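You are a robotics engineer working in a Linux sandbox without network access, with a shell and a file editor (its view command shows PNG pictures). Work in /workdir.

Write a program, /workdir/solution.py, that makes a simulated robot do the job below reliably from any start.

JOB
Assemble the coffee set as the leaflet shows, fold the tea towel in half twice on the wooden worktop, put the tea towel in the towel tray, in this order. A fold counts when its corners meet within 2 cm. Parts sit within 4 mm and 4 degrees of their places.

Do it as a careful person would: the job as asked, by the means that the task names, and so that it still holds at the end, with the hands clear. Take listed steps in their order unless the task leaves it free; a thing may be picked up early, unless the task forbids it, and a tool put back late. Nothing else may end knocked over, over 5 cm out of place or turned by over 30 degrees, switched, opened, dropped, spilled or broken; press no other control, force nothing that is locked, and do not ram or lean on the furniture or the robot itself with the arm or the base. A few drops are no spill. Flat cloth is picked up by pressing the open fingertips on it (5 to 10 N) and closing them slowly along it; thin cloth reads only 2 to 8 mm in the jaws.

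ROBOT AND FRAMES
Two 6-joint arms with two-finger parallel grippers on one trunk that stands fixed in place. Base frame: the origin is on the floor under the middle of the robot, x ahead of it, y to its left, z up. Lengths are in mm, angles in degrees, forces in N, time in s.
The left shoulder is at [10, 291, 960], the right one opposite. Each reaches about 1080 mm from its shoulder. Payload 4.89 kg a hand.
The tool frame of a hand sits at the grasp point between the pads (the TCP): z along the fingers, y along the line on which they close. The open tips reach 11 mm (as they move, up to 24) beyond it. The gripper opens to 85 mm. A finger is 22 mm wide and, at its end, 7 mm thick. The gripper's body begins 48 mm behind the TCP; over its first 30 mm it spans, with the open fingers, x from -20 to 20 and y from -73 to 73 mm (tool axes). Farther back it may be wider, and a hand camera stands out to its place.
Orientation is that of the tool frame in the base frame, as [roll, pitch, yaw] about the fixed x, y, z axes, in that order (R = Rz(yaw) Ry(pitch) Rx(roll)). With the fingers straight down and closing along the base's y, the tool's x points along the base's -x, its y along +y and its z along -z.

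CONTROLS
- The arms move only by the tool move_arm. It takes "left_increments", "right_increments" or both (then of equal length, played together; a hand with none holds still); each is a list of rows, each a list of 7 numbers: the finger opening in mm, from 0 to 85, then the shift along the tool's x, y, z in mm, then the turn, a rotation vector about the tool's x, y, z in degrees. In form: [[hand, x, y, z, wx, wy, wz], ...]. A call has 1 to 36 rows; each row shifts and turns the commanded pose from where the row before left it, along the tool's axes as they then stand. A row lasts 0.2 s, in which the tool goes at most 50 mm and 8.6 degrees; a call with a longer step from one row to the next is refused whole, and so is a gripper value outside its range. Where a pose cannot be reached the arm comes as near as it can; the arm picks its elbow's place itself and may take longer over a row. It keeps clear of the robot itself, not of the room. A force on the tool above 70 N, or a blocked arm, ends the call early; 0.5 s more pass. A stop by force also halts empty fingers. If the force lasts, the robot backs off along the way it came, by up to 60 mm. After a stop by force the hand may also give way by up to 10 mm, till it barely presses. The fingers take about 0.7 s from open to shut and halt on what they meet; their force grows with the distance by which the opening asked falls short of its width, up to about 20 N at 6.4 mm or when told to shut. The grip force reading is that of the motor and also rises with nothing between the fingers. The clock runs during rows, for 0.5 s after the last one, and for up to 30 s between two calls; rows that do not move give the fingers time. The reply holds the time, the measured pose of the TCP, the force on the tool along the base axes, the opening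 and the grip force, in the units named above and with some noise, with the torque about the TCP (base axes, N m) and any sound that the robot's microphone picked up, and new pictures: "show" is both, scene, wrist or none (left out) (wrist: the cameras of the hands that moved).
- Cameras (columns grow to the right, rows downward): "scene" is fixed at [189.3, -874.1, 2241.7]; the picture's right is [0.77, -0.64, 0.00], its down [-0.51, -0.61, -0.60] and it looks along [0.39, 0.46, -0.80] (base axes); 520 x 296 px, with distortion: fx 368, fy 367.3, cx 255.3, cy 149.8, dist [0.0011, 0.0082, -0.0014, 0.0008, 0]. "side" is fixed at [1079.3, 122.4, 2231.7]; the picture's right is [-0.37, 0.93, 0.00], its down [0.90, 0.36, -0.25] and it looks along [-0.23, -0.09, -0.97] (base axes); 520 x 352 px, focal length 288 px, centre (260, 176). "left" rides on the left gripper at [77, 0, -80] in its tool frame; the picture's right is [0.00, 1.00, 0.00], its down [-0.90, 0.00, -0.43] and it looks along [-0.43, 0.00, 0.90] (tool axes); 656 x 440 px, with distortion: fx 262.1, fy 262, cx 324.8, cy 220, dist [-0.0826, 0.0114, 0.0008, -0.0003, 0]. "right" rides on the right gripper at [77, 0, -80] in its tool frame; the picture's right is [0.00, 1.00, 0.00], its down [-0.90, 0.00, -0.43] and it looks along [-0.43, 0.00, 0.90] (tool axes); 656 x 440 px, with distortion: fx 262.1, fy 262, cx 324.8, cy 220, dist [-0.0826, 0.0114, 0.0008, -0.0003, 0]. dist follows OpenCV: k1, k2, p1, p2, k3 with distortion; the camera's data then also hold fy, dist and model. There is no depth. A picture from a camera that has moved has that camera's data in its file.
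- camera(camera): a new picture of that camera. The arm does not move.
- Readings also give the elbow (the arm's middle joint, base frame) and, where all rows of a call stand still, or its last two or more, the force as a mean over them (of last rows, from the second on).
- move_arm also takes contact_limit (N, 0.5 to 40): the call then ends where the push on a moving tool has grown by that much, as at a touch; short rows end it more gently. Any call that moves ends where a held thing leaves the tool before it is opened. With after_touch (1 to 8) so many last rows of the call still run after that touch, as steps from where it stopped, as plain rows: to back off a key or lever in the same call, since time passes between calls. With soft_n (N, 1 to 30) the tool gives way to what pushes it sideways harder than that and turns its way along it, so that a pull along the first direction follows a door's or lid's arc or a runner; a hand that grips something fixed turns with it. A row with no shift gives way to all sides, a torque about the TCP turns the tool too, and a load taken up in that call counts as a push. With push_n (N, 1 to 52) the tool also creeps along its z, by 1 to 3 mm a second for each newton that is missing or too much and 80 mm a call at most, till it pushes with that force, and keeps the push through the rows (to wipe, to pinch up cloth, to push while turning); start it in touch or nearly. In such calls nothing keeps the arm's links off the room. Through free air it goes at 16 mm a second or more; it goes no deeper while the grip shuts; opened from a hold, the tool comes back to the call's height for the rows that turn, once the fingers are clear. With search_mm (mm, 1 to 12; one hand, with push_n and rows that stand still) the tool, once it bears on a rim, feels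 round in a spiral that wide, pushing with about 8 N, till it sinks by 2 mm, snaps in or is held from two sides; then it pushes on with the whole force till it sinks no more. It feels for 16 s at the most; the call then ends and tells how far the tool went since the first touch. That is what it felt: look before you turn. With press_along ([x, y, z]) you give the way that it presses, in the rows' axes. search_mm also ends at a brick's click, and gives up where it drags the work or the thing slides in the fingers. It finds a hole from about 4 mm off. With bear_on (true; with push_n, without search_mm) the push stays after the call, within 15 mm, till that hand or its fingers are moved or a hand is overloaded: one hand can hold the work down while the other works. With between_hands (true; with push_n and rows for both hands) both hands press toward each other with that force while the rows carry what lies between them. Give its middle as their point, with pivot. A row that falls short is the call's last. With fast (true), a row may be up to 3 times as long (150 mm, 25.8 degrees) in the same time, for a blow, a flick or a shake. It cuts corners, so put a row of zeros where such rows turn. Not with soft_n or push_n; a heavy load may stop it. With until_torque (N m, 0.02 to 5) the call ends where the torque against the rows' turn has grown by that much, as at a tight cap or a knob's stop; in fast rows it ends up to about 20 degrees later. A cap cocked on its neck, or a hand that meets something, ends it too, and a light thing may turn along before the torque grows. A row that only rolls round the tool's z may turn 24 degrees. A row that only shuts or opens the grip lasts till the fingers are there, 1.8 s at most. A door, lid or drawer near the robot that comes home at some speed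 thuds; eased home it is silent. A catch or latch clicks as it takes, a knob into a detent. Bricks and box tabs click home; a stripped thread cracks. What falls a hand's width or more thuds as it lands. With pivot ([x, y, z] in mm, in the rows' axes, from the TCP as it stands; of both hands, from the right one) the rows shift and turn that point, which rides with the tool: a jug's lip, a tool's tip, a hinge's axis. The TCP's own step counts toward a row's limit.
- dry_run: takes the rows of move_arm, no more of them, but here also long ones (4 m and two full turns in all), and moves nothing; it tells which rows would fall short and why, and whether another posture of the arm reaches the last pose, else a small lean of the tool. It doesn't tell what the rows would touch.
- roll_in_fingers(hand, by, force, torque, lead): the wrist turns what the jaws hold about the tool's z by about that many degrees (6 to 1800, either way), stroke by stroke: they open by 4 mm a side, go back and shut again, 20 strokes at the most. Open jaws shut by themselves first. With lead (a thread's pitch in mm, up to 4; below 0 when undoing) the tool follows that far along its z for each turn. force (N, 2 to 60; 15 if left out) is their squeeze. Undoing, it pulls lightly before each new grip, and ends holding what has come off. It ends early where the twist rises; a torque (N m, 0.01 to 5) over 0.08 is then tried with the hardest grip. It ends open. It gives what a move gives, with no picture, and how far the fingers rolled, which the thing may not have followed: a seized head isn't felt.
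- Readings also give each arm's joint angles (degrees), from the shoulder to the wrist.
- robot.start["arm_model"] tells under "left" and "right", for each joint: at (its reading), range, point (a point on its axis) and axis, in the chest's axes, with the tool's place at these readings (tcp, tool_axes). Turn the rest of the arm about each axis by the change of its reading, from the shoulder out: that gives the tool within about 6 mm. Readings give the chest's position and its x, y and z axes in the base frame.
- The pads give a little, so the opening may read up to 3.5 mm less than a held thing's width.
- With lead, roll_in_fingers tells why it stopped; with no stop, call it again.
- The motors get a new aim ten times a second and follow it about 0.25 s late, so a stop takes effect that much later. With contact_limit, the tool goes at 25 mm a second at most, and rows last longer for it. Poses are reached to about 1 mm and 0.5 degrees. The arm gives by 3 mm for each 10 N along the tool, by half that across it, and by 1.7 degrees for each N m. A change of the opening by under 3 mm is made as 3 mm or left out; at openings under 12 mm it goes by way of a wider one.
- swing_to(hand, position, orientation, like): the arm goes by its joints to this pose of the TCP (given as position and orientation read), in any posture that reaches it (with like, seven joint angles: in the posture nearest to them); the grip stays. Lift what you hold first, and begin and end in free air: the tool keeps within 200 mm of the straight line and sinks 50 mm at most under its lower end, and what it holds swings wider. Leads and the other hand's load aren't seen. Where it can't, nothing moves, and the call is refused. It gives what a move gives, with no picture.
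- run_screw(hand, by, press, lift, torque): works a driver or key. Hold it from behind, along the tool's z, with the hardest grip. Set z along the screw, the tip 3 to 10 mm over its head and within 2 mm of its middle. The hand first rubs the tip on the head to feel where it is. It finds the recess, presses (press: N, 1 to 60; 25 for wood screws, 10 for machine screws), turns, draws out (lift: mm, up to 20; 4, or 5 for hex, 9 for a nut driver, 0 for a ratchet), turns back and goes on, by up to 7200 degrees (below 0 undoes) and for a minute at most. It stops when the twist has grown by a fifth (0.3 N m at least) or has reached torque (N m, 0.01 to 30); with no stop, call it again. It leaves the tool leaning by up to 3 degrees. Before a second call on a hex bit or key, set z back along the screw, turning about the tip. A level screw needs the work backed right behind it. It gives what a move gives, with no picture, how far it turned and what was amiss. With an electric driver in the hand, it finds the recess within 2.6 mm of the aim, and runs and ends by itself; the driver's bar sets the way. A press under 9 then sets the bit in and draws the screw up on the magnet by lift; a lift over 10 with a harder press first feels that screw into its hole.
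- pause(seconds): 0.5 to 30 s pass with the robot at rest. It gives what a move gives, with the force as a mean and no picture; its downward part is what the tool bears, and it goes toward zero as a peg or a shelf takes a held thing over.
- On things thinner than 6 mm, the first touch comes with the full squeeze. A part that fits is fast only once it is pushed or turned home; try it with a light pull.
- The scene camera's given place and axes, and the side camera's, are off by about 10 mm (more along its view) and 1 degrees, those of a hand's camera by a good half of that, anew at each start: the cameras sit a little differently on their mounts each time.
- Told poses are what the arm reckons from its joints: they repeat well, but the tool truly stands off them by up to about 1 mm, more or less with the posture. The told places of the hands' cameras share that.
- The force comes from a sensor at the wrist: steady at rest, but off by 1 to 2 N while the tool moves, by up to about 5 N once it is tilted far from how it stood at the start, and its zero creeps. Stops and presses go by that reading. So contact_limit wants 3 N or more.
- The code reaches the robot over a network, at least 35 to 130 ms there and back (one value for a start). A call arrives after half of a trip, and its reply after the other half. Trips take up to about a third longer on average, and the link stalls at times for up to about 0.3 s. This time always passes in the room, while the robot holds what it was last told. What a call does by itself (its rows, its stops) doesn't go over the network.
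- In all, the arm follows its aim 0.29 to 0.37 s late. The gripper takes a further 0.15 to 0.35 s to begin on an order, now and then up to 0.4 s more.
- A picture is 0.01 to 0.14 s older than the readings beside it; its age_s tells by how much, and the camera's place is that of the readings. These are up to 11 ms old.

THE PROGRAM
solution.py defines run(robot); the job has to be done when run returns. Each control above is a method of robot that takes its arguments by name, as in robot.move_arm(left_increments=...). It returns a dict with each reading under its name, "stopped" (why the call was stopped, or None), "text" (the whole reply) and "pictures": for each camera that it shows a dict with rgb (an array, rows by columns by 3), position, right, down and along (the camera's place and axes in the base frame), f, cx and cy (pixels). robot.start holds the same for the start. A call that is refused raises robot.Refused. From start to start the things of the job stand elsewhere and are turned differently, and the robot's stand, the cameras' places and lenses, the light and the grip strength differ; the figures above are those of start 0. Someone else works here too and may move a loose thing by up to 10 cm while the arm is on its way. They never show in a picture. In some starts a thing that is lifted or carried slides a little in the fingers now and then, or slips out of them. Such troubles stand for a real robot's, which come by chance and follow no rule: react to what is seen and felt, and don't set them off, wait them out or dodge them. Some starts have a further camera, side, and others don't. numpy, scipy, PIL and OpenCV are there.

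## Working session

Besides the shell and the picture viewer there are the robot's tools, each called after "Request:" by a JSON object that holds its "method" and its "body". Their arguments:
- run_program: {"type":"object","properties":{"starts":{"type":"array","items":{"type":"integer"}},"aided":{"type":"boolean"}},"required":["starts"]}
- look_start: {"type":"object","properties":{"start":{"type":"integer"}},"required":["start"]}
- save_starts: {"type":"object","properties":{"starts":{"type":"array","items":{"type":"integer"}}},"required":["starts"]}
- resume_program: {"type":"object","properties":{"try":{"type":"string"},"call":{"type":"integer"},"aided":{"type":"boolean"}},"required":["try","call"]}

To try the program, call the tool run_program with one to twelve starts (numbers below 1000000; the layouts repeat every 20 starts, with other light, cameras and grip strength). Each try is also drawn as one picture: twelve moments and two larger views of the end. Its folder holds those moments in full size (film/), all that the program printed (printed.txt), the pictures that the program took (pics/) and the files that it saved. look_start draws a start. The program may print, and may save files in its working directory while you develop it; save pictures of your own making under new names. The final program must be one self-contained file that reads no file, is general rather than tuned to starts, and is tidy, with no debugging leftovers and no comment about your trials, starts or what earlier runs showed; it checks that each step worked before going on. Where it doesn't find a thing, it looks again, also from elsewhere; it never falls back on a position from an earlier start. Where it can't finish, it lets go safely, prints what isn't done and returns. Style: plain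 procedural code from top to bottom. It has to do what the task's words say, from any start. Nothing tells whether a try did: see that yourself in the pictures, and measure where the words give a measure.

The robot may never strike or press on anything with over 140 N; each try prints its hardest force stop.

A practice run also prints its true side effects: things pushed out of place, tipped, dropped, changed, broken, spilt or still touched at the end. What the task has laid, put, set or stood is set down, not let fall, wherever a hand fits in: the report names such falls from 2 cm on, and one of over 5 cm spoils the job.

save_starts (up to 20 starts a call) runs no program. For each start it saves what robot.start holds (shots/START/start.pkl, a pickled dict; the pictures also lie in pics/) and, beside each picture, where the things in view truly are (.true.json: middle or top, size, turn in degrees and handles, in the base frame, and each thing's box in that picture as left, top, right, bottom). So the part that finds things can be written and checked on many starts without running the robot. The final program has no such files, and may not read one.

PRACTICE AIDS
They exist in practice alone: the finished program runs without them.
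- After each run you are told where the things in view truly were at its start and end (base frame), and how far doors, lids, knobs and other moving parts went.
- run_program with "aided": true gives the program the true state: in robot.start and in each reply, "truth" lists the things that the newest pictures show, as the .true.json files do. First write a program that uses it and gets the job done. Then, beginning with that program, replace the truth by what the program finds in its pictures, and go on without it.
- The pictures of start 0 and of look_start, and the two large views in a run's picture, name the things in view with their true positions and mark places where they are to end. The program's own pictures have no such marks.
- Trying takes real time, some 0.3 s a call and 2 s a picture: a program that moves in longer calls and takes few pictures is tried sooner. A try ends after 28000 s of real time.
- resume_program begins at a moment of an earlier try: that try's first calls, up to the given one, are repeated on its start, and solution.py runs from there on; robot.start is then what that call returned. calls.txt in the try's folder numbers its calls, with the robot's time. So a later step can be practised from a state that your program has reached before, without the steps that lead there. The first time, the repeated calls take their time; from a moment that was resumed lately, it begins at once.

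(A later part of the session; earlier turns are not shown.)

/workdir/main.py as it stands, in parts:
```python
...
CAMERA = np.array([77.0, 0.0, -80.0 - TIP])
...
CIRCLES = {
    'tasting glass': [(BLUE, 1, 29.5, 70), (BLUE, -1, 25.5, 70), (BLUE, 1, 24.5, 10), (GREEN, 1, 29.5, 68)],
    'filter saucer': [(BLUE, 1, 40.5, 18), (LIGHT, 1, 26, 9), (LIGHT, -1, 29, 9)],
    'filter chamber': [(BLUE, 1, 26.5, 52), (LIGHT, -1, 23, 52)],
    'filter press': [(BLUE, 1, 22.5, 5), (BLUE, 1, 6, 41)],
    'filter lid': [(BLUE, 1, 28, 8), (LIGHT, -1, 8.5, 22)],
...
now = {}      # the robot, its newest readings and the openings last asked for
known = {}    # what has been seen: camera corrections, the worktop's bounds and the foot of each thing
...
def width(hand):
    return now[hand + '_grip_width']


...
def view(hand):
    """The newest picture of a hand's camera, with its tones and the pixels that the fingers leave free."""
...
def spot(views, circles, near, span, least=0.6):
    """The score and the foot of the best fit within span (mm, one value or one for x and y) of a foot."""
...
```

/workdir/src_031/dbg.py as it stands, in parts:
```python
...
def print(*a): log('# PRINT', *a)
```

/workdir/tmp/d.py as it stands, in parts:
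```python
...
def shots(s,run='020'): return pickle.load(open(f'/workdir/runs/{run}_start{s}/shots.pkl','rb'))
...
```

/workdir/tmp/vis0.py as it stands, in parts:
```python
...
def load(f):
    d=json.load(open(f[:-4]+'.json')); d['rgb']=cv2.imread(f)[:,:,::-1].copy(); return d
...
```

Request:
{"method": "run_program", "body": {"starts": [1200,1202,1206,1209,1210,1211,1212,1214,1215,1217,1219,1221]}}

```text
start 1200: the program ran to its end; ended at 327 s after 122 calls; force stops 0; side effects: none; picture: runs/065_start1200/film.png
truly, at the start (base frame, mm): serving board middle [790.0, -372.0, 916.0], turned -84.0 degrees; tasting glass middle [705.0, -215.0, 945.0], turned 51.0 degrees; filter saucer middle [912.0, -424.0, 919.0], turned -157.0 degrees; filter chamber middle [664.0, -522.0, 936.0], turned 176.0 degrees; filter press middle [765.0, -549.0, 930.0], turned -149.0 degrees; filter lid middle [666.0, -414.0, 923.0], turned 2.0 degrees; milk pot middle [814.0, -162.0, 932.0], turned -63.0 degrees; tea towel middle [883.0, 91.0, 911.0], its own corners [[720.0, -110.0, 911.0], [1021.0, -120.0, 911.0], [1039.0, 283.0, 911.0], [738.0, 292.0, 911.0]], 100% lying open; wooden worktop top [890.0, -9.0, 910.0], turned -90.0 degrees; towel tray top [823.0, 460.0, 914.0], turned -91.0 degrees
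truly, at the end (base frame, mm): serving board middle [790.0, -372.0, 916.0], turned -84.0 degrees; tasting glass middle [787.0, -340.0, 953.0], turned 51.0 degrees; filter saucer middle [787.0, -339.0, 991.0], turned -158.0 degrees; filter chamber middle [787.0, -339.0, 1015.0], turned 176.0 degrees; filter press middle [786.0, -339.0, 1013.0], turned -149.0 degrees; filter lid middle [787.0, -338.0, 1049.0], turned 2.0 degrees; milk pot middle [794.0, -417.0, 940.0], turned -1.0 degrees; tea towel middle [826.0, 468.0, 920.0], its own corners [[713.0, 526.0, 915.0], [724.0, 524.0, 927.0], [732.0, 531.0, 929.0], [740.0, 530.0, 933.0]], 26% lying open; wooden worktop top [890.0, -9.0, 910.0], turned -90.0 degrees; towel tray top [823.0, 460.0, 914.0], turned -91.0 degrees
truly, parts that move: top sink unit drawer slides from 0 (shut) to 475 (open) mm: 0 at the start, 0 to 0 on the way, 0 at the end; second sink unit drawer slides from 0 (shut) to 475 (open) mm: 0 at the start, 0 to 0 on the way, 0 at the end; third sink unit drawer slides from 0 (shut) to 475 (open) mm: 0 at the start, 0 to 0 on the way, 0 at the end; tap lever turns from 0 (shut) to 40 (open) degrees: 0 at the start, 0 to 0 on the way, 0 at the end; tap spout turns from 0 (shut) to 60 (open) degrees: 0 at the start, 0 to 0 on the way, 0 at the end

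start 1202: the program ran to its end; ended at 382 s after 149 calls; force stops 0; side effects: none; picture: runs/065_start1202/film.png
truly, at the start (base frame, mm): serving board middle [737.0, -395.0, 916.0], turned -85.0 degrees; tasting glass middle [905.0, -456.0, 945.0], turned 89.0 degrees; filter saucer middle [837.0, -570.0, 919.0], turned -160.0 degrees; filter chamber middle [891.0, -311.0, 936.0], turned -90.0 degrees; filter press middle [638.0, -535.0, 930.0], turned -180.0 degrees; filter lid middle [624.0, -246.0, 923.0], turned 11.0 degrees; milk pot middle [862.0, -215.0, 932.0], turned -155.0 degrees; tea towel middle [817.0, 44.0, 911.0], its own corners [[659.0, -161.0, 911.0], [961.0, -163.0, 911.0], [968.0, 240.0, 911.0], [667.0, 241.0, 911.0]], 100% lying open; wooden worktop top [890.0, -59.0, 910.0], turned -90.0 degrees; towel tray top [803.0, 401.0, 914.0], turned -89.0 degrees
truly, at the end (base frame, mm): serving board middle [737.0, -395.0, 916.0], turned -85.0 degrees; tasting glass middle [735.0, -360.0, 953.0], turned 89.0 degrees; filter saucer middle [735.0, -359.0, 991.0], turned -160.0 degrees; filter chamber middle [735.0, -360.0, 1016.0], turned -89.0 degrees; filter press middle [733.0, -360.0, 1013.0], turned -179.0 degrees; filter lid middle [734.0, -360.0, 1049.0], turned 11.0 degrees; milk pot middle [740.0, -441.0, 940.0], turned -86.0 degrees; tea towel middle [660.0, -39.0, 914.0], its own corners [[561.0, 22.0, 909.0], [564.0, 19.0, 920.0], [550.0, 26.0, 916.0], [555.0, 23.0, 925.0]], 28% lying open; wooden worktop top [890.0, -59.0, 910.0], turned -90.0 degrees; towel tray top [803.0, 401.0, 914.0], turned -89.0 degrees; towel tray middle [803.0, 401.0, 925.0], turned -89.0 degrees
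truly, parts that move: tap spout turns from 0 (shut) to 60 (open) degrees: 0 at the start, 0 to 0 on the way, 0 at the end; top sink unit drawer slides from 0 (shut) to 475 (open) mm: 0 at the start, 0 to 0 on the way, 0 at the end; second sink unit drawer slides from 0 (shut) to 475 (open) mm: 0 at the start, 0 to 0 on the way, 0 at the end; third sink unit drawer slides from 0 (shut) to 475 (open) mm: 0 at the start, 0 to 0 on the way, 0 at the end
Not done: put the tea towel in the tray (the tea towel could not be laid in the tray).

start 1206: the program ran to its end; ended at 334 s after 124 calls; force stops 0; side effects: none; picture: runs/065_start1206/film.png
truly, at the start (base frame, mm): serving board middle [795.0, -364.0, 916.0], turned -99.0 degrees; tasting glass middle [906.0, -289.0, 945.0], turned -164.0 degrees; filter saucer middle [816.0, -512.0, 919.0], turned 9.0 degrees; filter chamber middle [808.0, -159.0, 936.0], turned 131.0 degrees; filter press middle [692.0, -501.0, 931.0], turned 27.0 degrees; filter lid middle [898.0, -374.0, 923.0], turned -174.0 degrees; milk pot middle [658.0, -427.0, 932.0], turned -5.0 degrees; tea towel middle [870.0, 101.0, 911.0], its own corners [[712.0, -104.0, 911.0], [1013.0, -107.0, 911.0], [1022.0, 296.0, 911.0], [721.0, 298.0, 911.0]], 100% lying open; wooden worktop top [890.0, -9.0, 910.0], turned -90.0 degrees; towel tray top [762.0, 459.0, 914.0], turned -91.0 degrees
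truly, at the end (base frame, mm): serving board middle [795.0, -364.0, 916.0], turned -99.0 degrees; tasting glass middle [800.0, -332.0, 953.0], turned -164.0 degrees; filter saucer middle [800.0, -331.0, 991.0], turned 38.0 degrees; filter chamber middle [800.0, -331.0, 1015.0], turned 130.0 degrees; filter press middle [801.0, -330.0, 1013.0], turned 27.0 degrees; filter lid middle [800.0, -331.0, 1049.0], turned 155.0 degrees; milk pot middle [787.0, -410.0, 940.0], turned 55.0 degrees; tea towel middle [769.0, 468.0, 918.0], its own corners [[656.0, 523.0, 915.0], [666.0, 518.0, 927.0], [667.0, 532.0, 929.0], [673.0, 526.0, 932.0]], 27% lying open; wooden worktop top [890.0, -9.0, 910.0], turned -90.0 degrees; towel tray top [762.0, 459.0, 914.0], turned -91.0 degrees; towel tray middle [762.0, 459.0, 925.0], turned -91.0 degrees
truly, parts that move: top sink unit drawer slides from 0 (shut) to 475 (open) mm: 0 at the start, 0 to 0 on the way, 0 at the end; second sink unit drawer slides from 0 (shut) to 475 (open) mm: 0 at the start, 0 to 0 on the way, 0 at the end; third sink unit drawer slides from 0 (shut) to 475 (open) mm: 0 at the start, 0 to 0 on the way, 0 at the end

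start 1209: the program ran to its end; ended at 351 s after 137 calls; force stops 0; side effects: none; picture: runs/065_start1209/film.png
truly, at the start (base frame, mm): serving board middle [855.0, -398.0, 916.0], turned 175.0 degrees; tasting glass middle [760.0, -509.0, 945.0], turned -176.0 degrees; filter saucer middle [895.0, -539.0, 919.0], turned -87.0 degrees; filter chamber middle [901.0, -257.0, 936.0], turned 9.0 degrees; filter press middle [717.0, -391.0, 930.0], turned 162.0 degrees; filter lid middle [714.0, -83.0, 923.0], turned -3.0 degrees; milk pot middle [715.0, -301.0, 932.0], turned 67.0 degrees; tea towel middle [920.0, 101.0, 911.0], its own corners [[762.0, -104.0, 911.0], [1063.0, -107.0, 911.0], [1072.0, 296.0, 911.0], [771.0, 298.0, 911.0]], 100% lying open; wooden worktop top [940.0, -9.0, 910.0], turned -90.0 degrees; towel tray top [811.0, 447.0, 914.0], turned -91.0 degrees
truly, at the end (base frame, mm): serving board middle [855.0, -398.0, 916.0], turned 175.0 degrees; tasting glass middle [889.0, -402.0, 953.0], turned -172.0 degrees; filter saucer middle [889.0, -402.0, 991.0], turned -83.0 degrees; filter chamber middle [889.0, -403.0, 1015.0], turned 45.0 degrees; filter press middle [889.0, -402.0, 1013.0], turned 165.0 degrees; filter lid middle [888.0, -402.0, 1049.0], turned -3.0 degrees; milk pot middle [810.0, -396.0, 940.0], turned 67.0 degrees; tea towel middle [812.0, 443.0, 921.0], its own corners [[699.0, 518.0, 915.0], [708.0, 515.0, 927.0], [794.0, 352.0, 930.0], [719.0, 517.0, 930.0]], 26% lying open; wooden worktop top [940.0, -9.0, 910.0], turned -90.0 degrees; towel tray top [811.0, 447.0, 914.0], turned -91.0 degrees; towel tray middle [811.0, 447.0, 925.0], turned -91.0 degrees
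truly, parts that move: top sink unit drawer slides from 0 (shut) to 475 (open) mm: 0 at the start, 0 to 0 on the way, 0 at the end; second sink unit drawer slides from 0 (shut) to 475 (open) mm: 0 at the start, 0 to 0 on the way, 0 at the end; third sink unit drawer slides from 0 (shut) to 475 (open) mm: 0 at the start, 0 to 0 on the way, 0 at the end

start 1210: the program ran to its end; ended at 338 s after 148 calls; force stops 0; side effects: none; picture: runs/065_start1210/film.png
truly, at the start (base frame, mm): serving board middle [695.0, -313.0, 916.0], turned -161.0 degrees; tasting glass middle [918.0, -99.0, 945.0], turned 82.0 degrees; filter saucer middle [846.0, -463.0, 919.0], turned 39.0 degrees; filter chamber middle [758.0, -105.0, 936.0], turned 95.0 degrees; filter press middle [634.0, -61.0, 930.0], turned -71.0 degrees; filter lid middle [658.0, -443.0, 923.0], turned 42.0 degrees; milk pot middle [921.0, -305.0, 932.0], turned 145.0 degrees; tea towel middle [870.0, 151.0, 911.0], its own corners [[712.0, -54.0, 911.0], [1013.0, -57.0, 911.0], [1022.0, 346.0, 911.0], [721.0, 348.0, 911.0]], 100% lying open; wooden worktop top [890.0, 41.0, 910.0], turned -90.0 degrees; towel tray top [801.0, 493.0, 914.0], turned -91.0 degrees
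truly, at the end (base frame, mm): serving board middle [695.0, -314.0, 916.0], turned -162.0 degrees; tasting glass middle [726.0, -305.0, 953.0], turned 81.0 degrees; filter saucer middle [727.0, -349.0, 949.0], turned 29.0 degrees; filter chamber middle [761.0, -101.0, 936.0], turned 90.0 degrees; filter press middle [634.0, -61.0, 930.0], turned -71.0 degrees; filter lid middle [658.0, -443.0, 923.0], turned 42.0 degrees; milk pot middle [921.0, -305.0, 932.0], turned 145.0 degrees; tea towel middle [870.0, 151.0, 911.0], its own corners [[712.0, -54.0, 911.0], [1013.0, -57.0, 911.0], [1022.0, 346.0, 911.0], [721.0, 348.0, 911.0]], 100% lying open; wooden worktop top [890.0, 41.0, 910.0], turned -90.0 degrees; towel tray top [801.0, 493.0, 914.0], turned -91.0 degrees; towel tray middle [801.0, 493.0, 925.0], turned -91.0 degrees
truly, parts that move: top sink unit drawer slides from 0 (shut) to 475 (open) mm: 0 at the start, 0 to 0 on the way, 0 at the end; second sink unit drawer slides from 0 (shut) to 475 (open) mm: 0 at the start, 0 to 0 on the way, 0 at the end
Not done: assemble the coffee set, fold the tea towel, put the tea towel in the tray (the filter chamber could not be seated).

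start 1211: the program ran to its end; ended at 344 s after 127 calls; force stops 0; side effects: none; picture: runs/065_start1211/film.png
truly, at the start (base frame, mm): serving board middle [774.0, -339.0, 916.0], turned 169.0 degrees; tasting glass middle [921.0, -200.0, 945.0], turned 66.0 degrees; filter saucer middle [703.0, -496.0, 919.0], turned -11.0 degrees; filter chamber middle [835.0, -170.0, 936.0], turned -16.0 degrees; filter press middle [745.0, -215.0, 931.0], turned 178.0 degrees; filter lid middle [911.0, -497.0, 923.0], turned -114.0 degrees; milk pot middle [920.0, -386.0, 932.0], turned 10.0 degrees; tea towel middle [920.0, 101.0, 911.0], its own corners [[762.0, -104.0, 911.0], [1063.0, -107.0, 911.0], [1072.0, 296.0, 911.0], [771.0, 298.0, 911.0]], 100% lying open; wooden worktop top [940.0, -9.0, 910.0], turned -90.0 degrees; towel tray top [885.0, 462.0, 914.0], turned -90.0 degrees
truly, at the end (base frame, mm): serving board middle [774.0, -339.0, 916.0], turned 169.0 degrees; tasting glass middle [806.0, -346.0, 953.0], turned 65.0 degrees; filter saucer middle [807.0, -346.0, 991.0], turned -14.0 degrees; filter chamber middle [807.0, -345.0, 1015.0], turned -16.0 degrees; filter press middle [807.0, -344.0, 1013.0], turned 178.0 degrees; filter lid middle [807.0, -345.0, 1049.0], turned -114.0 degrees; milk pot middle [728.0, -330.0, 940.0], turned -17.0 degrees; tea towel middle [891.0, 468.0, 918.0], its own corners [[780.0, 520.0, 915.0], [795.0, 519.0, 922.0], [781.0, 527.0, 921.0], [792.0, 528.0, 928.0]], 27% lying open; wooden worktop top [940.0, -9.0, 910.0], turned -90.0 degrees; towel tray top [885.0, 462.0, 914.0], turned -90.0 degrees
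truly, parts that move: top sink unit drawer slides from 0 (shut) to 475 (open) mm: 0 at the start, 0 to 0 on the way, 0 at the end; second sink unit drawer slides from 0 (shut) to 475 (open) mm: 0 at the start, 0 to 0 on the way, 0 at the end; tap lever turns from 0 (shut) to 40 (open) degrees: 0 at the start, 0 to 0 on the way, 0 at the end; tap spout turns from 0 (shut) to 60 (open) degrees: 0 at the start, 0 to 0 on the way, 0 at the end

start 1212: the program ran to its end; ended at 375 s after 140 calls; force stops 0; side effects: none; picture: runs/065_start1212/film.png
truly, at the start (base frame, mm): serving board middle [812.0, -280.0, 916.0], turned 22.0 degrees; tasting glass middle [778.0, -41.0, 945.0], turned 89.0 degrees; filter saucer middle [865.0, -449.0, 919.0], turned -113.0 degrees; filter chamber middle [740.0, -156.0, 936.0], turned -129.0 degrees; filter press middle [654.0, -181.0, 930.0], turned 64.0 degrees; filter lid middle [668.0, -410.0, 923.0], turned -143.0 degrees; milk pot middle [867.0, -163.0, 932.0], turned -107.0 degrees; tea towel middle [870.0, 201.0, 911.0], its own corners [[712.0, -4.0, 911.0], [1013.0, -7.0, 911.0], [1022.0, 396.0, 911.0], [721.0, 398.0, 911.0]], 100% lying open; wooden worktop top [890.0, 91.0, 910.0], turned -90.0 degrees; towel tray top [817.0, 559.0, 914.0], turned -90.0 degrees
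truly, at the end (base frame, mm): serving board middle [812.0, -280.0, 916.0], turned 22.0 degrees; tasting glass middle [781.0, -292.0, 953.0], turned 89.0 degrees; filter saucer middle [780.0, -292.0, 991.0], turned -112.0 degrees; filter chamber middle [781.0, -293.0, 1015.0], turned -128.0 degrees; filter press middle [780.0, -292.0, 1013.0], turned 65.0 degrees; filter lid middle [781.0, -293.0, 1049.0], turned -144.0 degrees; milk pot middle [856.0, -262.0, 940.0], turned 122.0 degrees; tea towel middle [816.0, 565.0, 919.0], its own corners [[708.0, 633.0, 915.0], [713.0, 626.0, 926.0], [717.0, 632.0, 927.0], [726.0, 631.0, 932.0]], 26% lying open; wooden worktop top [890.0, 91.0, 910.0], turned -90.0 degrees; towel tray top [817.0, 559.0, 914.0], turned -90.0 degrees
truly, parts that move: top sink unit drawer slides from 0 (shut) to 475 (open) mm: 0 at the start, 0 to 0 on the way, 0 at the end; second sink unit drawer slides from 0 (shut) to 475 (open) mm: 0 at the start, 0 to 0 on the way, 0 at the end; third sink unit drawer slides from 0 (shut) to 475 (open) mm: 0 at the start, 0 to 0 on the way, 0 at the end; tap lever turns from 0 (shut) to 40 (open) degrees: 0 at the start, 0 to 0 on the way, 0 at the end; tap spout turns from 0 (shut) to 60 (open) degrees: 0 at the start, 0 to 0 on the way, 0 at the end

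start 1214: the program ran to its end; ended at 369 s after 137 calls; force stops 0; side effects: none; picture: runs/065_start1214/film.png
truly, at the start (base frame, mm): serving board middle [869.0, -322.0, 916.0], turned 18.0 degrees; tasting glass middle [921.0, -117.0, 945.0], turned -178.0 degrees; filter saucer middle [792.0, -478.0, 919.0], turned 9.0 degrees; filter chamber middle [743.0, -117.0, 936.0], turned -103.0 degrees; filter press middle [687.0, -474.0, 931.0], turned -75.0 degrees; filter lid middle [698.0, -381.0, 924.0], turned -99.0 degrees; milk pot middle [654.0, -306.0, 932.0], turned -29.0 degrees; tea towel middle [872.0, 142.0, 911.0], its own corners [[708.0, -58.0, 911.0], [1009.0, -69.0, 911.0], [1029.0, 333.0, 911.0], [728.0, 344.0, 911.0]], 100% lying open; wooden worktop top [890.0, 41.0, 910.0], turned -90.0 degrees; towel tray top [766.0, 503.0, 914.0], turned -95.0 degrees
truly, at the end (base frame, mm): serving board middle [869.0, -322.0, 916.0], turned 18.0 degrees; tasting glass middle [838.0, -332.0, 953.0], turned 172.0 degrees; filter saucer middle [837.0, -331.0, 991.0], turned 9.0 degrees; filter chamber middle [837.0, -332.0, 1015.0], turned -104.0 degrees; filter press middle [837.0, -333.0, 1013.0], turned -75.0 degrees; filter lid middle [836.0, -331.0, 1049.0], turned -99.0 degrees; milk pot middle [911.0, -308.0, 940.0], turned -159.0 degrees; tea towel middle [771.0, 506.0, 919.0], its own corners [[674.0, 581.0, 915.0], [682.0, 580.0, 925.0], [674.0, 582.0, 926.0], [682.0, 583.0, 932.0]], 26% lying open; wooden worktop top [890.0, 41.0, 910.0], turned -90.0 degrees; towel tray top [766.0, 503.0, 914.0], turned -95.0 degrees; towel tray middle [766.0, 503.0, 925.0], turned -95.0 degrees
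truly, parts that move: top sink unit drawer slides from 0 (shut) to 475 (open) mm: 0 at the start, 0 to 0 on the way, 0 at the end; second sink unit drawer slides from 0 (shut) to 475 (open) mm: 0 at the start, 0 to 0 on the way, 0 at the end; third sink unit drawer slides from 0 (shut) to 475 (open) mm: 0 at the start, 0 to 0 on the way, 0 at the end

start 1215: the program ran to its end; ended at 328 s after 125 calls; force stops 0; side effects: none; picture: runs/065_start1215/film.png
truly, at the start (base frame, mm): serving board middle [884.0, -240.0, 916.0], turned 105.0 degrees; tasting glass middle [661.0, -336.0, 945.0], turned 40.0 degrees; filter saucer middle [879.0, -547.0, 919.0], turned -64.0 degrees; filter chamber middle [902.0, -427.0, 936.0], turned -100.0 degrees; filter press middle [779.0, -416.0, 930.0], turned -161.0 degrees; filter lid middle [757.0, -214.0, 923.0], turned 54.0 degrees; milk pot middle [671.0, -425.0, 932.0], turned 17.0 degrees; tea towel middle [870.0, 101.0, 911.0], its own corners [[712.0, -104.0, 911.0], [1013.0, -107.0, 911.0], [1022.0, 296.0, 911.0], [721.0, 298.0, 911.0]], 100% lying open; wooden worktop top [890.0, -9.0, 910.0], turned -90.0 degrees; towel tray top [777.0, 450.0, 914.0], turned -93.0 degrees
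truly, at the end (base frame, mm): serving board middle [884.0, -240.0, 916.0], turned 105.0 degrees; tasting glass middle [893.0, -272.0, 953.0], turned 39.0 degrees; filter saucer middle [893.0, -273.0, 991.0], turned -64.0 degrees; filter chamber middle [893.0, -274.0, 1015.0], turned -100.0 degrees; filter press middle [894.0, -274.0, 1013.0], turned -162.0 degrees; filter lid middle [893.0, -275.0, 1049.0], turned 53.0 degrees; milk pot middle [871.0, -195.0, 940.0], turned -43.0 degrees; tea towel middle [778.0, 452.0, 919.0], its own corners [[676.0, 526.0, 915.0], [685.0, 521.0, 926.0], [685.0, 527.0, 926.0], [691.0, 527.0, 932.0]], 26% lying open; wooden worktop top [890.0, -9.0, 910.0], turned -90.0 degrees; towel tray top [777.0, 450.0, 914.0], turned -93.0 degrees; towel tray middle [777.0, 450.0, 925.0], turned -93.0 degrees
truly, parts that move: second sink unit drawer slides from 0 (shut) to 475 (open) mm: 0 at the start, 0 to 0 on the way, 0 at the end; top sink unit drawer slides from 0 (shut) to 475 (open) mm: 0 at the start, 0 to 0 on the way, 0 at the end; third sink unit drawer slides from 0 (shut) to 475 (open) mm: 0 at the start, 0 to 0 on the way, 0 at the end

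start 1217: the program ran to its end; ended at 355 s after 139 calls; force stops 0; side effects: none; picture: runs/065_start1217/film.png
truly, at the start (base frame, mm): serving board middle [713.0, -225.0, 916.0], turned 112.0 degrees; tasting glass middle [886.0, -93.0, 945.0], turned -61.0 degrees; filter saucer middle [901.0, -411.0, 919.0], turned 68.0 degrees; filter chamber middle [842.0, -212.0, 936.0], turned -152.0 degrees; filter press middle [685.0, -405.0, 931.0], turned 130.0 degrees; filter lid middle [778.0, -366.0, 923.0], turned -103.0 degrees; milk pot middle [779.0, -64.0, 932.0], turned -175.0 degrees; tea towel middle [874.0, 191.0, 911.0], its own corners [[723.0, -19.0, 911.0], [1024.0, -11.0, 911.0], [1019.0, 391.0, 911.0], [717.0, 384.0, 911.0]], 100% lying open; wooden worktop top [890.0, 91.0, 910.0], turned -90.0 degrees; towel tray top [765.0, 560.0, 914.0], turned -92.0 degrees; towel tray middle [765.0, 560.0, 925.0], turned -92.0 degrees
truly, at the end (base frame, mm): serving board middle [713.0, -225.0, 916.0], turned 112.0 degrees; tasting glass middle [726.0, -255.0, 953.0], turned -61.0 degrees; filter saucer middle [727.0, -255.0, 991.0], turned 67.0 degrees; filter chamber middle [727.0, -255.0, 1015.0], turned -151.0 degrees; filter press middle [727.0, -254.0, 1013.0], turned 130.0 degrees; filter lid middle [726.0, -255.0, 1049.0], turned -102.0 degrees; milk pot middle [695.0, -181.0, 940.0], turned 136.0 degrees; tea towel middle [766.0, 567.0, 919.0], its own corners [[659.0, 638.0, 915.0], [664.0, 629.0, 926.0], [668.0, 632.0, 926.0], [675.0, 630.0, 933.0]], 26% lying open; wooden worktop top [890.0, 91.0, 910.0], turned -90.0 degrees; towel tray top [765.0, 560.0, 914.0], turned -92.0 degrees; towel tray middle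 [765.0, 560.0, 925.0], turned -92.0 degrees
truly, parts that move: top sink unit drawer slides from 0 (shut) to 475 (open) mm: 0 at the start, 0 to 0 on the way, 0 at the end; second sink unit drawer slides from 0 (shut) to 475 (open) mm: 0 at the start, 0 to 0 on the way, 0 at the end; third sink unit drawer slides from 0 (shut) to 475 (open) mm: 0 at the start, 0 to 0 on the way, 0 at the end

start 1219: the program ran to its end; ended at 376 s after 135 calls; force stops 0; side effects: none; picture: runs/065_start1219/film.png
truly, at the start (base frame, mm): serving board middle [785.0, -225.0, 916.0], turned -90.0 degrees; tasting glass middle [671.0, -168.0, 945.0], turned 29.0 degrees; filter saucer middle [747.0, -374.0, 919.0], turned 93.0 degrees; filter chamber middle [635.0, -273.0, 936.0], turned 112.0 degrees; filter press middle [911.0, -156.0, 930.0], turned 97.0 degrees; filter lid middle [894.0, -321.0, 923.0], turned -162.0 degrees; milk pot middle [837.0, -81.0, 932.0], turned -76.0 degrees; tea towel middle [910.0, 237.0, 911.0], its own corners [[749.0, 34.0, 911.0], [1050.0, 28.0, 911.0], [1064.0, 430.0, 911.0], [763.0, 437.0, 911.0]], 100% lying open; wooden worktop top [890.0, 141.0, 910.0], turned -90.0 degrees; towel tray top [797.0, 598.0, 914.0], turned -93.0 degrees
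truly, at the end (base frame, mm): serving board middle [785.0, -225.0, 916.0], turned -90.0 degrees; tasting glass middle [785.0, -192.0, 953.0], turned 29.0 degrees; filter saucer middle [784.0, -192.0, 991.0], turned 73.0 degrees; filter chamber middle [784.0, -192.0, 1015.0], turned 111.0 degrees; filter press middle [784.0, -193.0, 1013.0], turned 125.0 degrees; filter lid middle [784.0, -191.0, 1049.0], turned -162.0 degrees; milk pot middle [786.0, -271.0, 940.0], turned -16.0 degrees; tea towel middle [799.0, 597.0, 920.0], its own corners [[695.0, 660.0, 916.0], [706.0, 654.0, 926.0], [700.0, 666.0, 919.0], [710.0, 671.0, 931.0]], 26% lying open; wooden worktop top [890.0, 141.0, 910.0], turned -90.0 degrees; towel tray top [797.0, 598.0, 914.0], turned -93.0 degrees
truly, parts that move: top sink unit drawer slides from 0 (shut) to 475 (open) mm: 0 at the start, 0 to 0 on the way, 0 at the end; second sink unit drawer slides from 0 (shut) to 475 (open) mm: 0 at the start, 0 to 0 on the way, 0 at the end; third sink unit drawer slides from 0 (shut) to 475 (open) mm: 0 at the start, 0 to 0 on the way, 0 at the end

start 1221: the program ran to its end; ended at 363 s after 141 calls; force stops 0; side effects: none; picture: runs/065_start1221/film.png
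truly, at the start (base frame, mm): serving board middle [823.0, -336.0, 916.0], turned -90.0 degrees; tasting glass middle [685.0, -167.0, 945.0], turned 176.0 degrees; filter saucer middle [814.0, -481.0, 919.0], turned 101.0 degrees; filter chamber middle [874.0, -136.0, 936.0], turned -98.0 degrees; filter press middle [677.0, -425.0, 931.0], turned 18.0 degrees; filter lid middle [600.0, -231.0, 923.0], turned 169.0 degrees; milk pot middle [695.0, -351.0, 932.0], turned -22.0 degrees; tea towel middle [806.0, 114.0, 911.0], its own corners [[650.0, -93.0, 911.0], [952.0, -92.0, 911.0], [955.0, 311.0, 911.0], [654.0, 310.0, 911.0]], 100% lying open; wooden worktop top [890.0, 41.0, 910.0], turned -90.0 degrees; towel tray top [769.0, 494.0, 914.0], turned -91.0 degrees
truly, at the end (base frame, mm): serving board middle [824.0, -336.0, 916.0], turned -90.0 degrees; tasting glass middle [824.0, -302.0, 953.0], turned 178.0 degrees; filter saucer middle [824.0, -301.0, 991.0], turned 61.0 degrees; filter chamber middle [824.0, -301.0, 1015.0], turned -110.0 degrees; filter press middle [824.0, -302.0, 1013.0], turned 15.0 degrees; filter lid middle [823.0, -301.0, 1049.0], turned 167.0 degrees; milk pot middle [824.0, -384.0, 940.0], turned 49.0 degrees; tea towel middle [772.0, 504.0, 919.0], its own corners [[663.0, 571.0, 915.0], [666.0, 565.0, 926.0], [671.0, 566.0, 927.0], [680.0, 567.0, 933.0]], 26% lying open; wooden worktop top [890.0, 41.0, 910.0], turned -90.0 degrees; towel tray top [769.0, 494.0, 914.0], turned -91.0 degrees; towel tray middle [769.0, 494.0, 925.0], turned -91.0 degrees
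truly, parts that move: top sink unit drawer slides from 0 (shut) to 475 (open) mm: 0 at the start, 0 to 0 on the way, 0 at the end; second sink unit drawer slides from 0 (shut) to 475 (open) mm: 0 at the start, 0 to 0 on the way, 0 at the end; third sink unit drawer slides from 0 (shut) to 475 (open) mm: 0 at the start, 0 to 0 on the way, 0 at the end
```

```bash
cd /workdir; ls runs/065_start1210 runs/065_start1210/pics | head -80; head -c 1500 runs/065_start1210/calls.txt
```

```text
runs/065_start1210:
calls.txt
film
film.png
pics
printed.txt
solution.py

runs/065_start1210/pics:
000_left.json
000_left.png
000_right.json
000_right.png
000_scene.json
000_scene.png
000_side.json
000_side.png
001_left.json
001_left.png
001_right.json
001_right.png
002_left.json
002_left.png
002_right.json
002_right.png
004_left.json
004_left.png
004_right.json
004_right.png
005_left.json
005_left.png
005_right.json
005_right.png
007_left.json
007_left.png
007_right.json
007_right.png
010_right.json
010_right.png
015_right.json
015_right.png
022_right.json
022_right.png
023_right.json
023_right.png
029_right.json
029_right.png
035_right.json
035_right.png
036_right.json
036_right.png
042_right.json
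042_right.png
043_right.json
043_right.png
064_right.json
064_right.png
067_right.json
067_right.png
068_right.json
068_right.png
069_right.json
069_right.png
071_right.json
071_right.png
072_right.json
072_right.png
074_right.json
074_right.png
079_right.json
079_right.png
080_right.json
080_right.png
086_right.json
086_right.png
089_right.json
089_right.png
090_right.json
090_right.png
091_right.json
1 3.4 s move_arm
2 6.7 s move_arm
3 10.3 s move_arm
4 13.9 s move_arm
5 18.0 s move_arm
6 29.2 s move_arm
7 32.1 s move_arm
8 33.9 s move_arm
9 36.2 s move_arm
10 38.4 s move_arm
11 42.3 s move_arm
12 44.7 s move_arm
13 46.0 s move_arm
14 47.5 s move_arm
15 48.6 s move_arm
16 50.2 s move_arm
17 52.9 s move_arm
18 54.6 s move_arm
19 56.3 s move_arm
20 58.3 s move_arm
21 62.2 s move_arm
22 63.3 s move_arm
23 64.5 s move_arm
24 65.6 s move_arm
25 66.7 s move_arm
26 67.8 s move_arm
27 70.6 s move_arm
28 72.1 s move_arm
29 74.2 s move_arm
30 76.4 s move_arm
31 80.1 s move_arm
32 83.7 s move_arm
33 84.8 s move_arm
34 85.9 s move_arm
35 87.3 s move_arm
36 88.4 s move_arm
37 89.8 s move_arm
38 91.0 s move_arm
39 92.3 s move_arm
40 93.4 s move_arm
41 94.8 s move_arm
42 96.0 s move_arm
43 97.4 s move_arm
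44 98.5 s move_arm
45 99.8 s move_arm
46 101.2 s move_arm
47 102.5 s move_arm
48 103.6 s move_arm
49 105.1 s move_arm
50 107.7 s move_arm
51 109.0 s move_arm
52 112.3 s move_arm
53 115.9 s move_arm
54 119.4 s move_arm
55 122.8 s move_arm
56 127.2 s move_arm
57 128.8 s move_arm
58 130.8 s move_arm
59 133.1 s move_arm
60 136.8 s move_arm
61 140.4 s move_arm
62 142.5 s move_arm
63 143.8 s move_arm
64 145.1 s move_arm
65 146.3 s move_arm
66 147.8 s move_arm
67 150.3 s move_arm
68 151.6 s move_arm
69 155.0 s move_arm
70 158.5 s move_arm
71 162.1 s move_arm
72 165.4 s move_arm
73 169.9 s move_arm
74 171.5 s move_arm
75 173.6 s move_arm
76 175.8 s move_arm
77 179.5 s move_arm
78 183.1 s move_
```

View /workdir/runs/065_start1210/film.png

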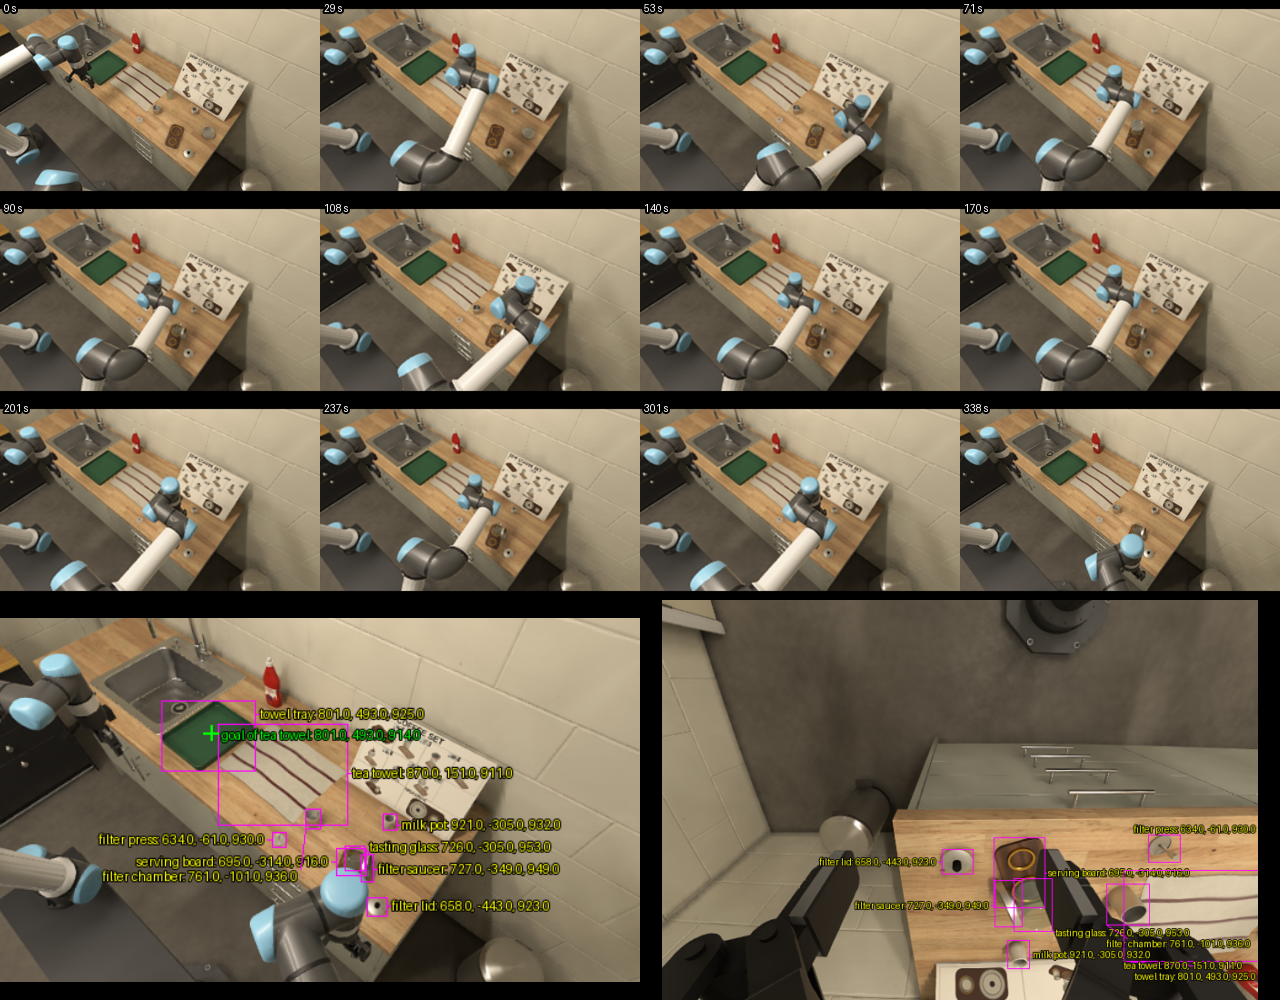

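```bash
cd /workdir && cat > tmp/pics.py <<'E'
import sys,glob,os
from PIL import Image, ImageDraw
d=glob.glob(f'runs/{sys.argv[1]}*')[0]; lo,hi=int(sys.argv[2]),int(sys.argv[3]); hand=sys.argv[4] if len(sys.argv)>4 else '*'
fs=[f for f in sorted(glob.glob(d+f'/pics/*_{hand}.png')) if lo<=int(os.path.basename(f)[:3])<=hi]
cols=3; W,H=656,440
im=Image.new('RGB',(W*cols,H*-(-len(fs)//cols)))
for i,f in enumerate(fs):
    p=Image.open(f).convert('RGB').resize((W,H)); ImageDraw.Draw(p).text((5,5),os.path.basename(f),fill='yellow'); im.paste(p,(i%cols*W,i//cols*H))
im.save('tmp/m.png'); print(len(fs))
E
python3 tmp/pics.py 065_start1210 15 67 right; python3 - <<'E'
import json,glob,os
for f in sorted(glob.glob('/workdir/runs/065_start1210/pics/*right.json'))[6:18]:
    j=json.load(open(f)); print(os.path.basename(f), j.get('position'), j.get('along'))
E
```

```text
10
010_right.json [814.5, -98.4, 1108.0] [0.6346, 0.0021, -0.7729]
015_right.json [626.9, -300.1, 1057.8] [0.6385, -0.0017, -0.7696]
022_right.json [627.3, -300.3, 1102.7] [0.6335, 0.0028, -0.7737]
023_right.json [768.1, -462.0, 1071.4] [0.4284, -0.003, -0.9036]
029_right.json [649.2, -301.0, 1079.8] [0.4302, 0.0037, -0.9027]
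035_right.json [649.5, -300.7, 1129.6] [0.4303, 0.0031, -0.9027]
036_right.json [681.9, -103.5, 1112.0] [0.428, 0.0005, -0.9038]
042_right.json [648.3, -298.7, 1145.5] [0.4338, -0.0037, -0.901]
043_right.json [681.2, -102.3, 1059.1] [0.4316, -0.0053, -0.902]
064_right.json [682.3, -105.2, 1120.4] [0.4269, 0.0039, -0.9043]
067_right.json [640.1, -398.5, 1270.3] [0.4283, -0.0034, -0.9036]
068_right.json [740.7, -489.1, 1230.3] [0.1056, 0.4176, -0.9025]
```

View /workdir/tmp/m.png

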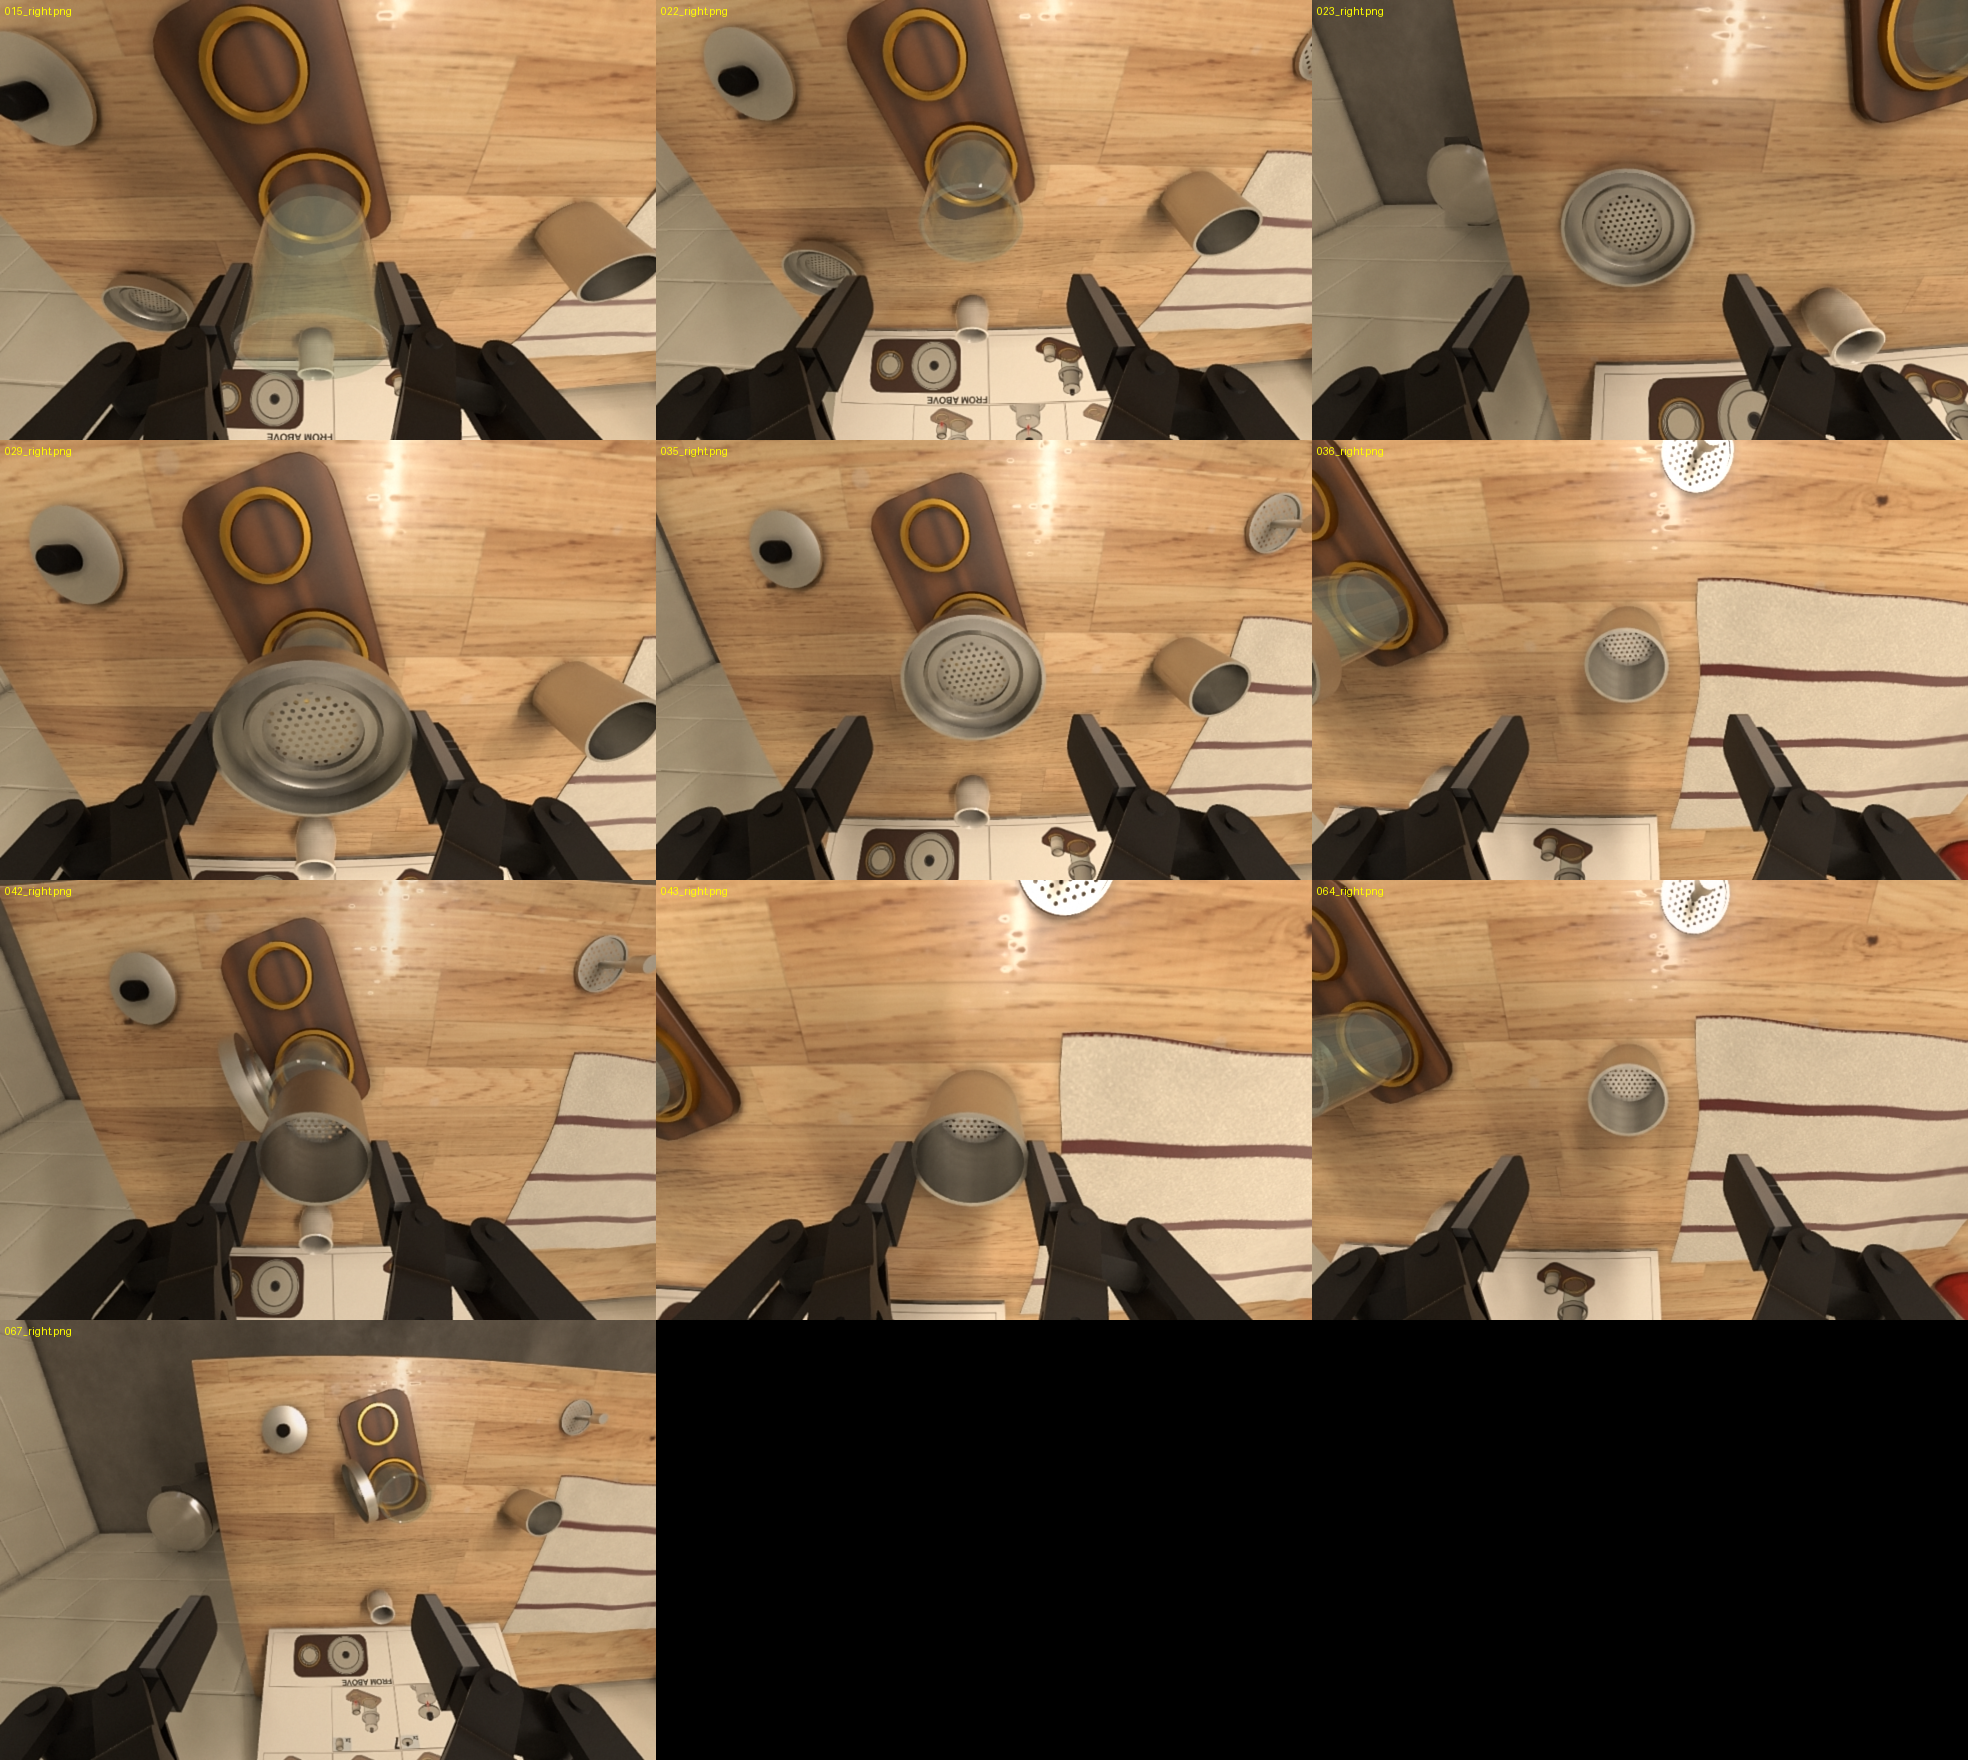

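```bash
cd /workdir && cat > tmp/load.py <<'E'
import json,glob,os,numpy as np
from PIL import Image
exec(open('/workdir/main.py').read())
def load(f, w):
    j=json.load(open(f.replace('.png','.json'))); hand='left' if 'left' in os.path.basename(f) else 'right'
    j['rgb']=np.array(Image.open(f).convert('RGB')); now['pictures']={hand:j}; now[hand+'_grip_width']=w
    known.setdefault('left',np.zeros(6)); known.setdefault('right',np.zeros(6))
    return view(hand)
E
cat runs/065_start1210/pics/042_right.json; python3 - <<'E'
exec(open('/workdir/tmp/load.py').read())
import pickle
np.set_printoptions(precision=1,suppress=True)
def held(v,name):
    R=np.array([ -v['axes'][1]*0.9028-0.43*v['axes'][2], v['axes'][0], -0.43*v['axes'][1]+0.9028*v['axes'][2]]).T
    tip=v['position']-R@CAMERA
    best=[]
    for dz in np.arange(-50,0,1.0):
        s,f=spot([v],CIRCLES[name],tip+(0,0,dz),10,least=0.2); best.append((s,dz,f-tip))
    return max(best,key=lambda b:b[0])
for n in (42,43):
    v=load(f'/workdir/runs/065_start1210/pics/{n:03d}_right.png',51); print(n,held(v,'filter chamber'))
for d in sorted(glob.glob('/workdir/runs/064_*'))[:6]:
    S=pickle.load(open(d+'/shots.pkl','rb'))
    for s in S['shots']:
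        if s['tag'].startswith('board_in_place filter chamber'):
            now['pictures']={'right':s['pic']}; now['right_grip_width']=s['w']; print(d[-4:],s['pose'],held(view('right'),'filter chamber'))
E
```

```text
{"position": [648.3, -298.7, 1145.5], "right": [-0.0013, 1.0, -0.0048], "down": [0.9011, 0.0033, 0.4337], "along": [0.4338, -0.0037, -0.901], "f": 262.1, "cx": 324.8, "cy": 220.0, "fy": 262.0, "dist": [-0.0826, 0.0114, 0.0008, -0.0003, 0], "model": "radial", "age_s": 0.026}42 (np.float64(0.6041398611472839), np.float64(-39.0), array([ -2.5,  -4.5, -39. ]))
43 (np.float64(0.6557686081338424), np.float64(-39.0), array([ -2.5,  -4.5, -39. ]))
2121 [ 825.  -304.4 1041.     2.     0.1    0.2] (np.float64(0.5130974653693677), np.float64(-31.0), array([  5.,   5., -31.]))
2123 [ 802.9 -466.8 1040.8   -0.3   -0.1    0.3] (np.float64(0.4371000567351169), np.float64(-23.0), array([  1.5,   0. , -23. ]))
2124 [ 827.9 -351.4 1041.5    4.2   -0.1   -0.1] (np.float64(0.5678790360169933), np.float64(-22.0), array([ -3. ,  -1.5, -22. ]))
2125 [ 728.8 -202.2 1040.8   -0.1    0.    -0.2] (np.float64(0.6144296368301311), np.float64(-27.0), array([  3. ,   2.5, -27. ]))
2127 [ 766.4 -332.4 1040.9    0.     0.2   -0. ] (np.float64(0.6067112200616614), np.float64(-22.0), array([ -4.,  -3., -22.]))
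2128 [ 727.7 -304.4 1042.1    0.    -0.5    0. ] (np.float64(0.6925263183820057), np.float64(-24.0), array([  3.5,   1. , -24. ]))
```

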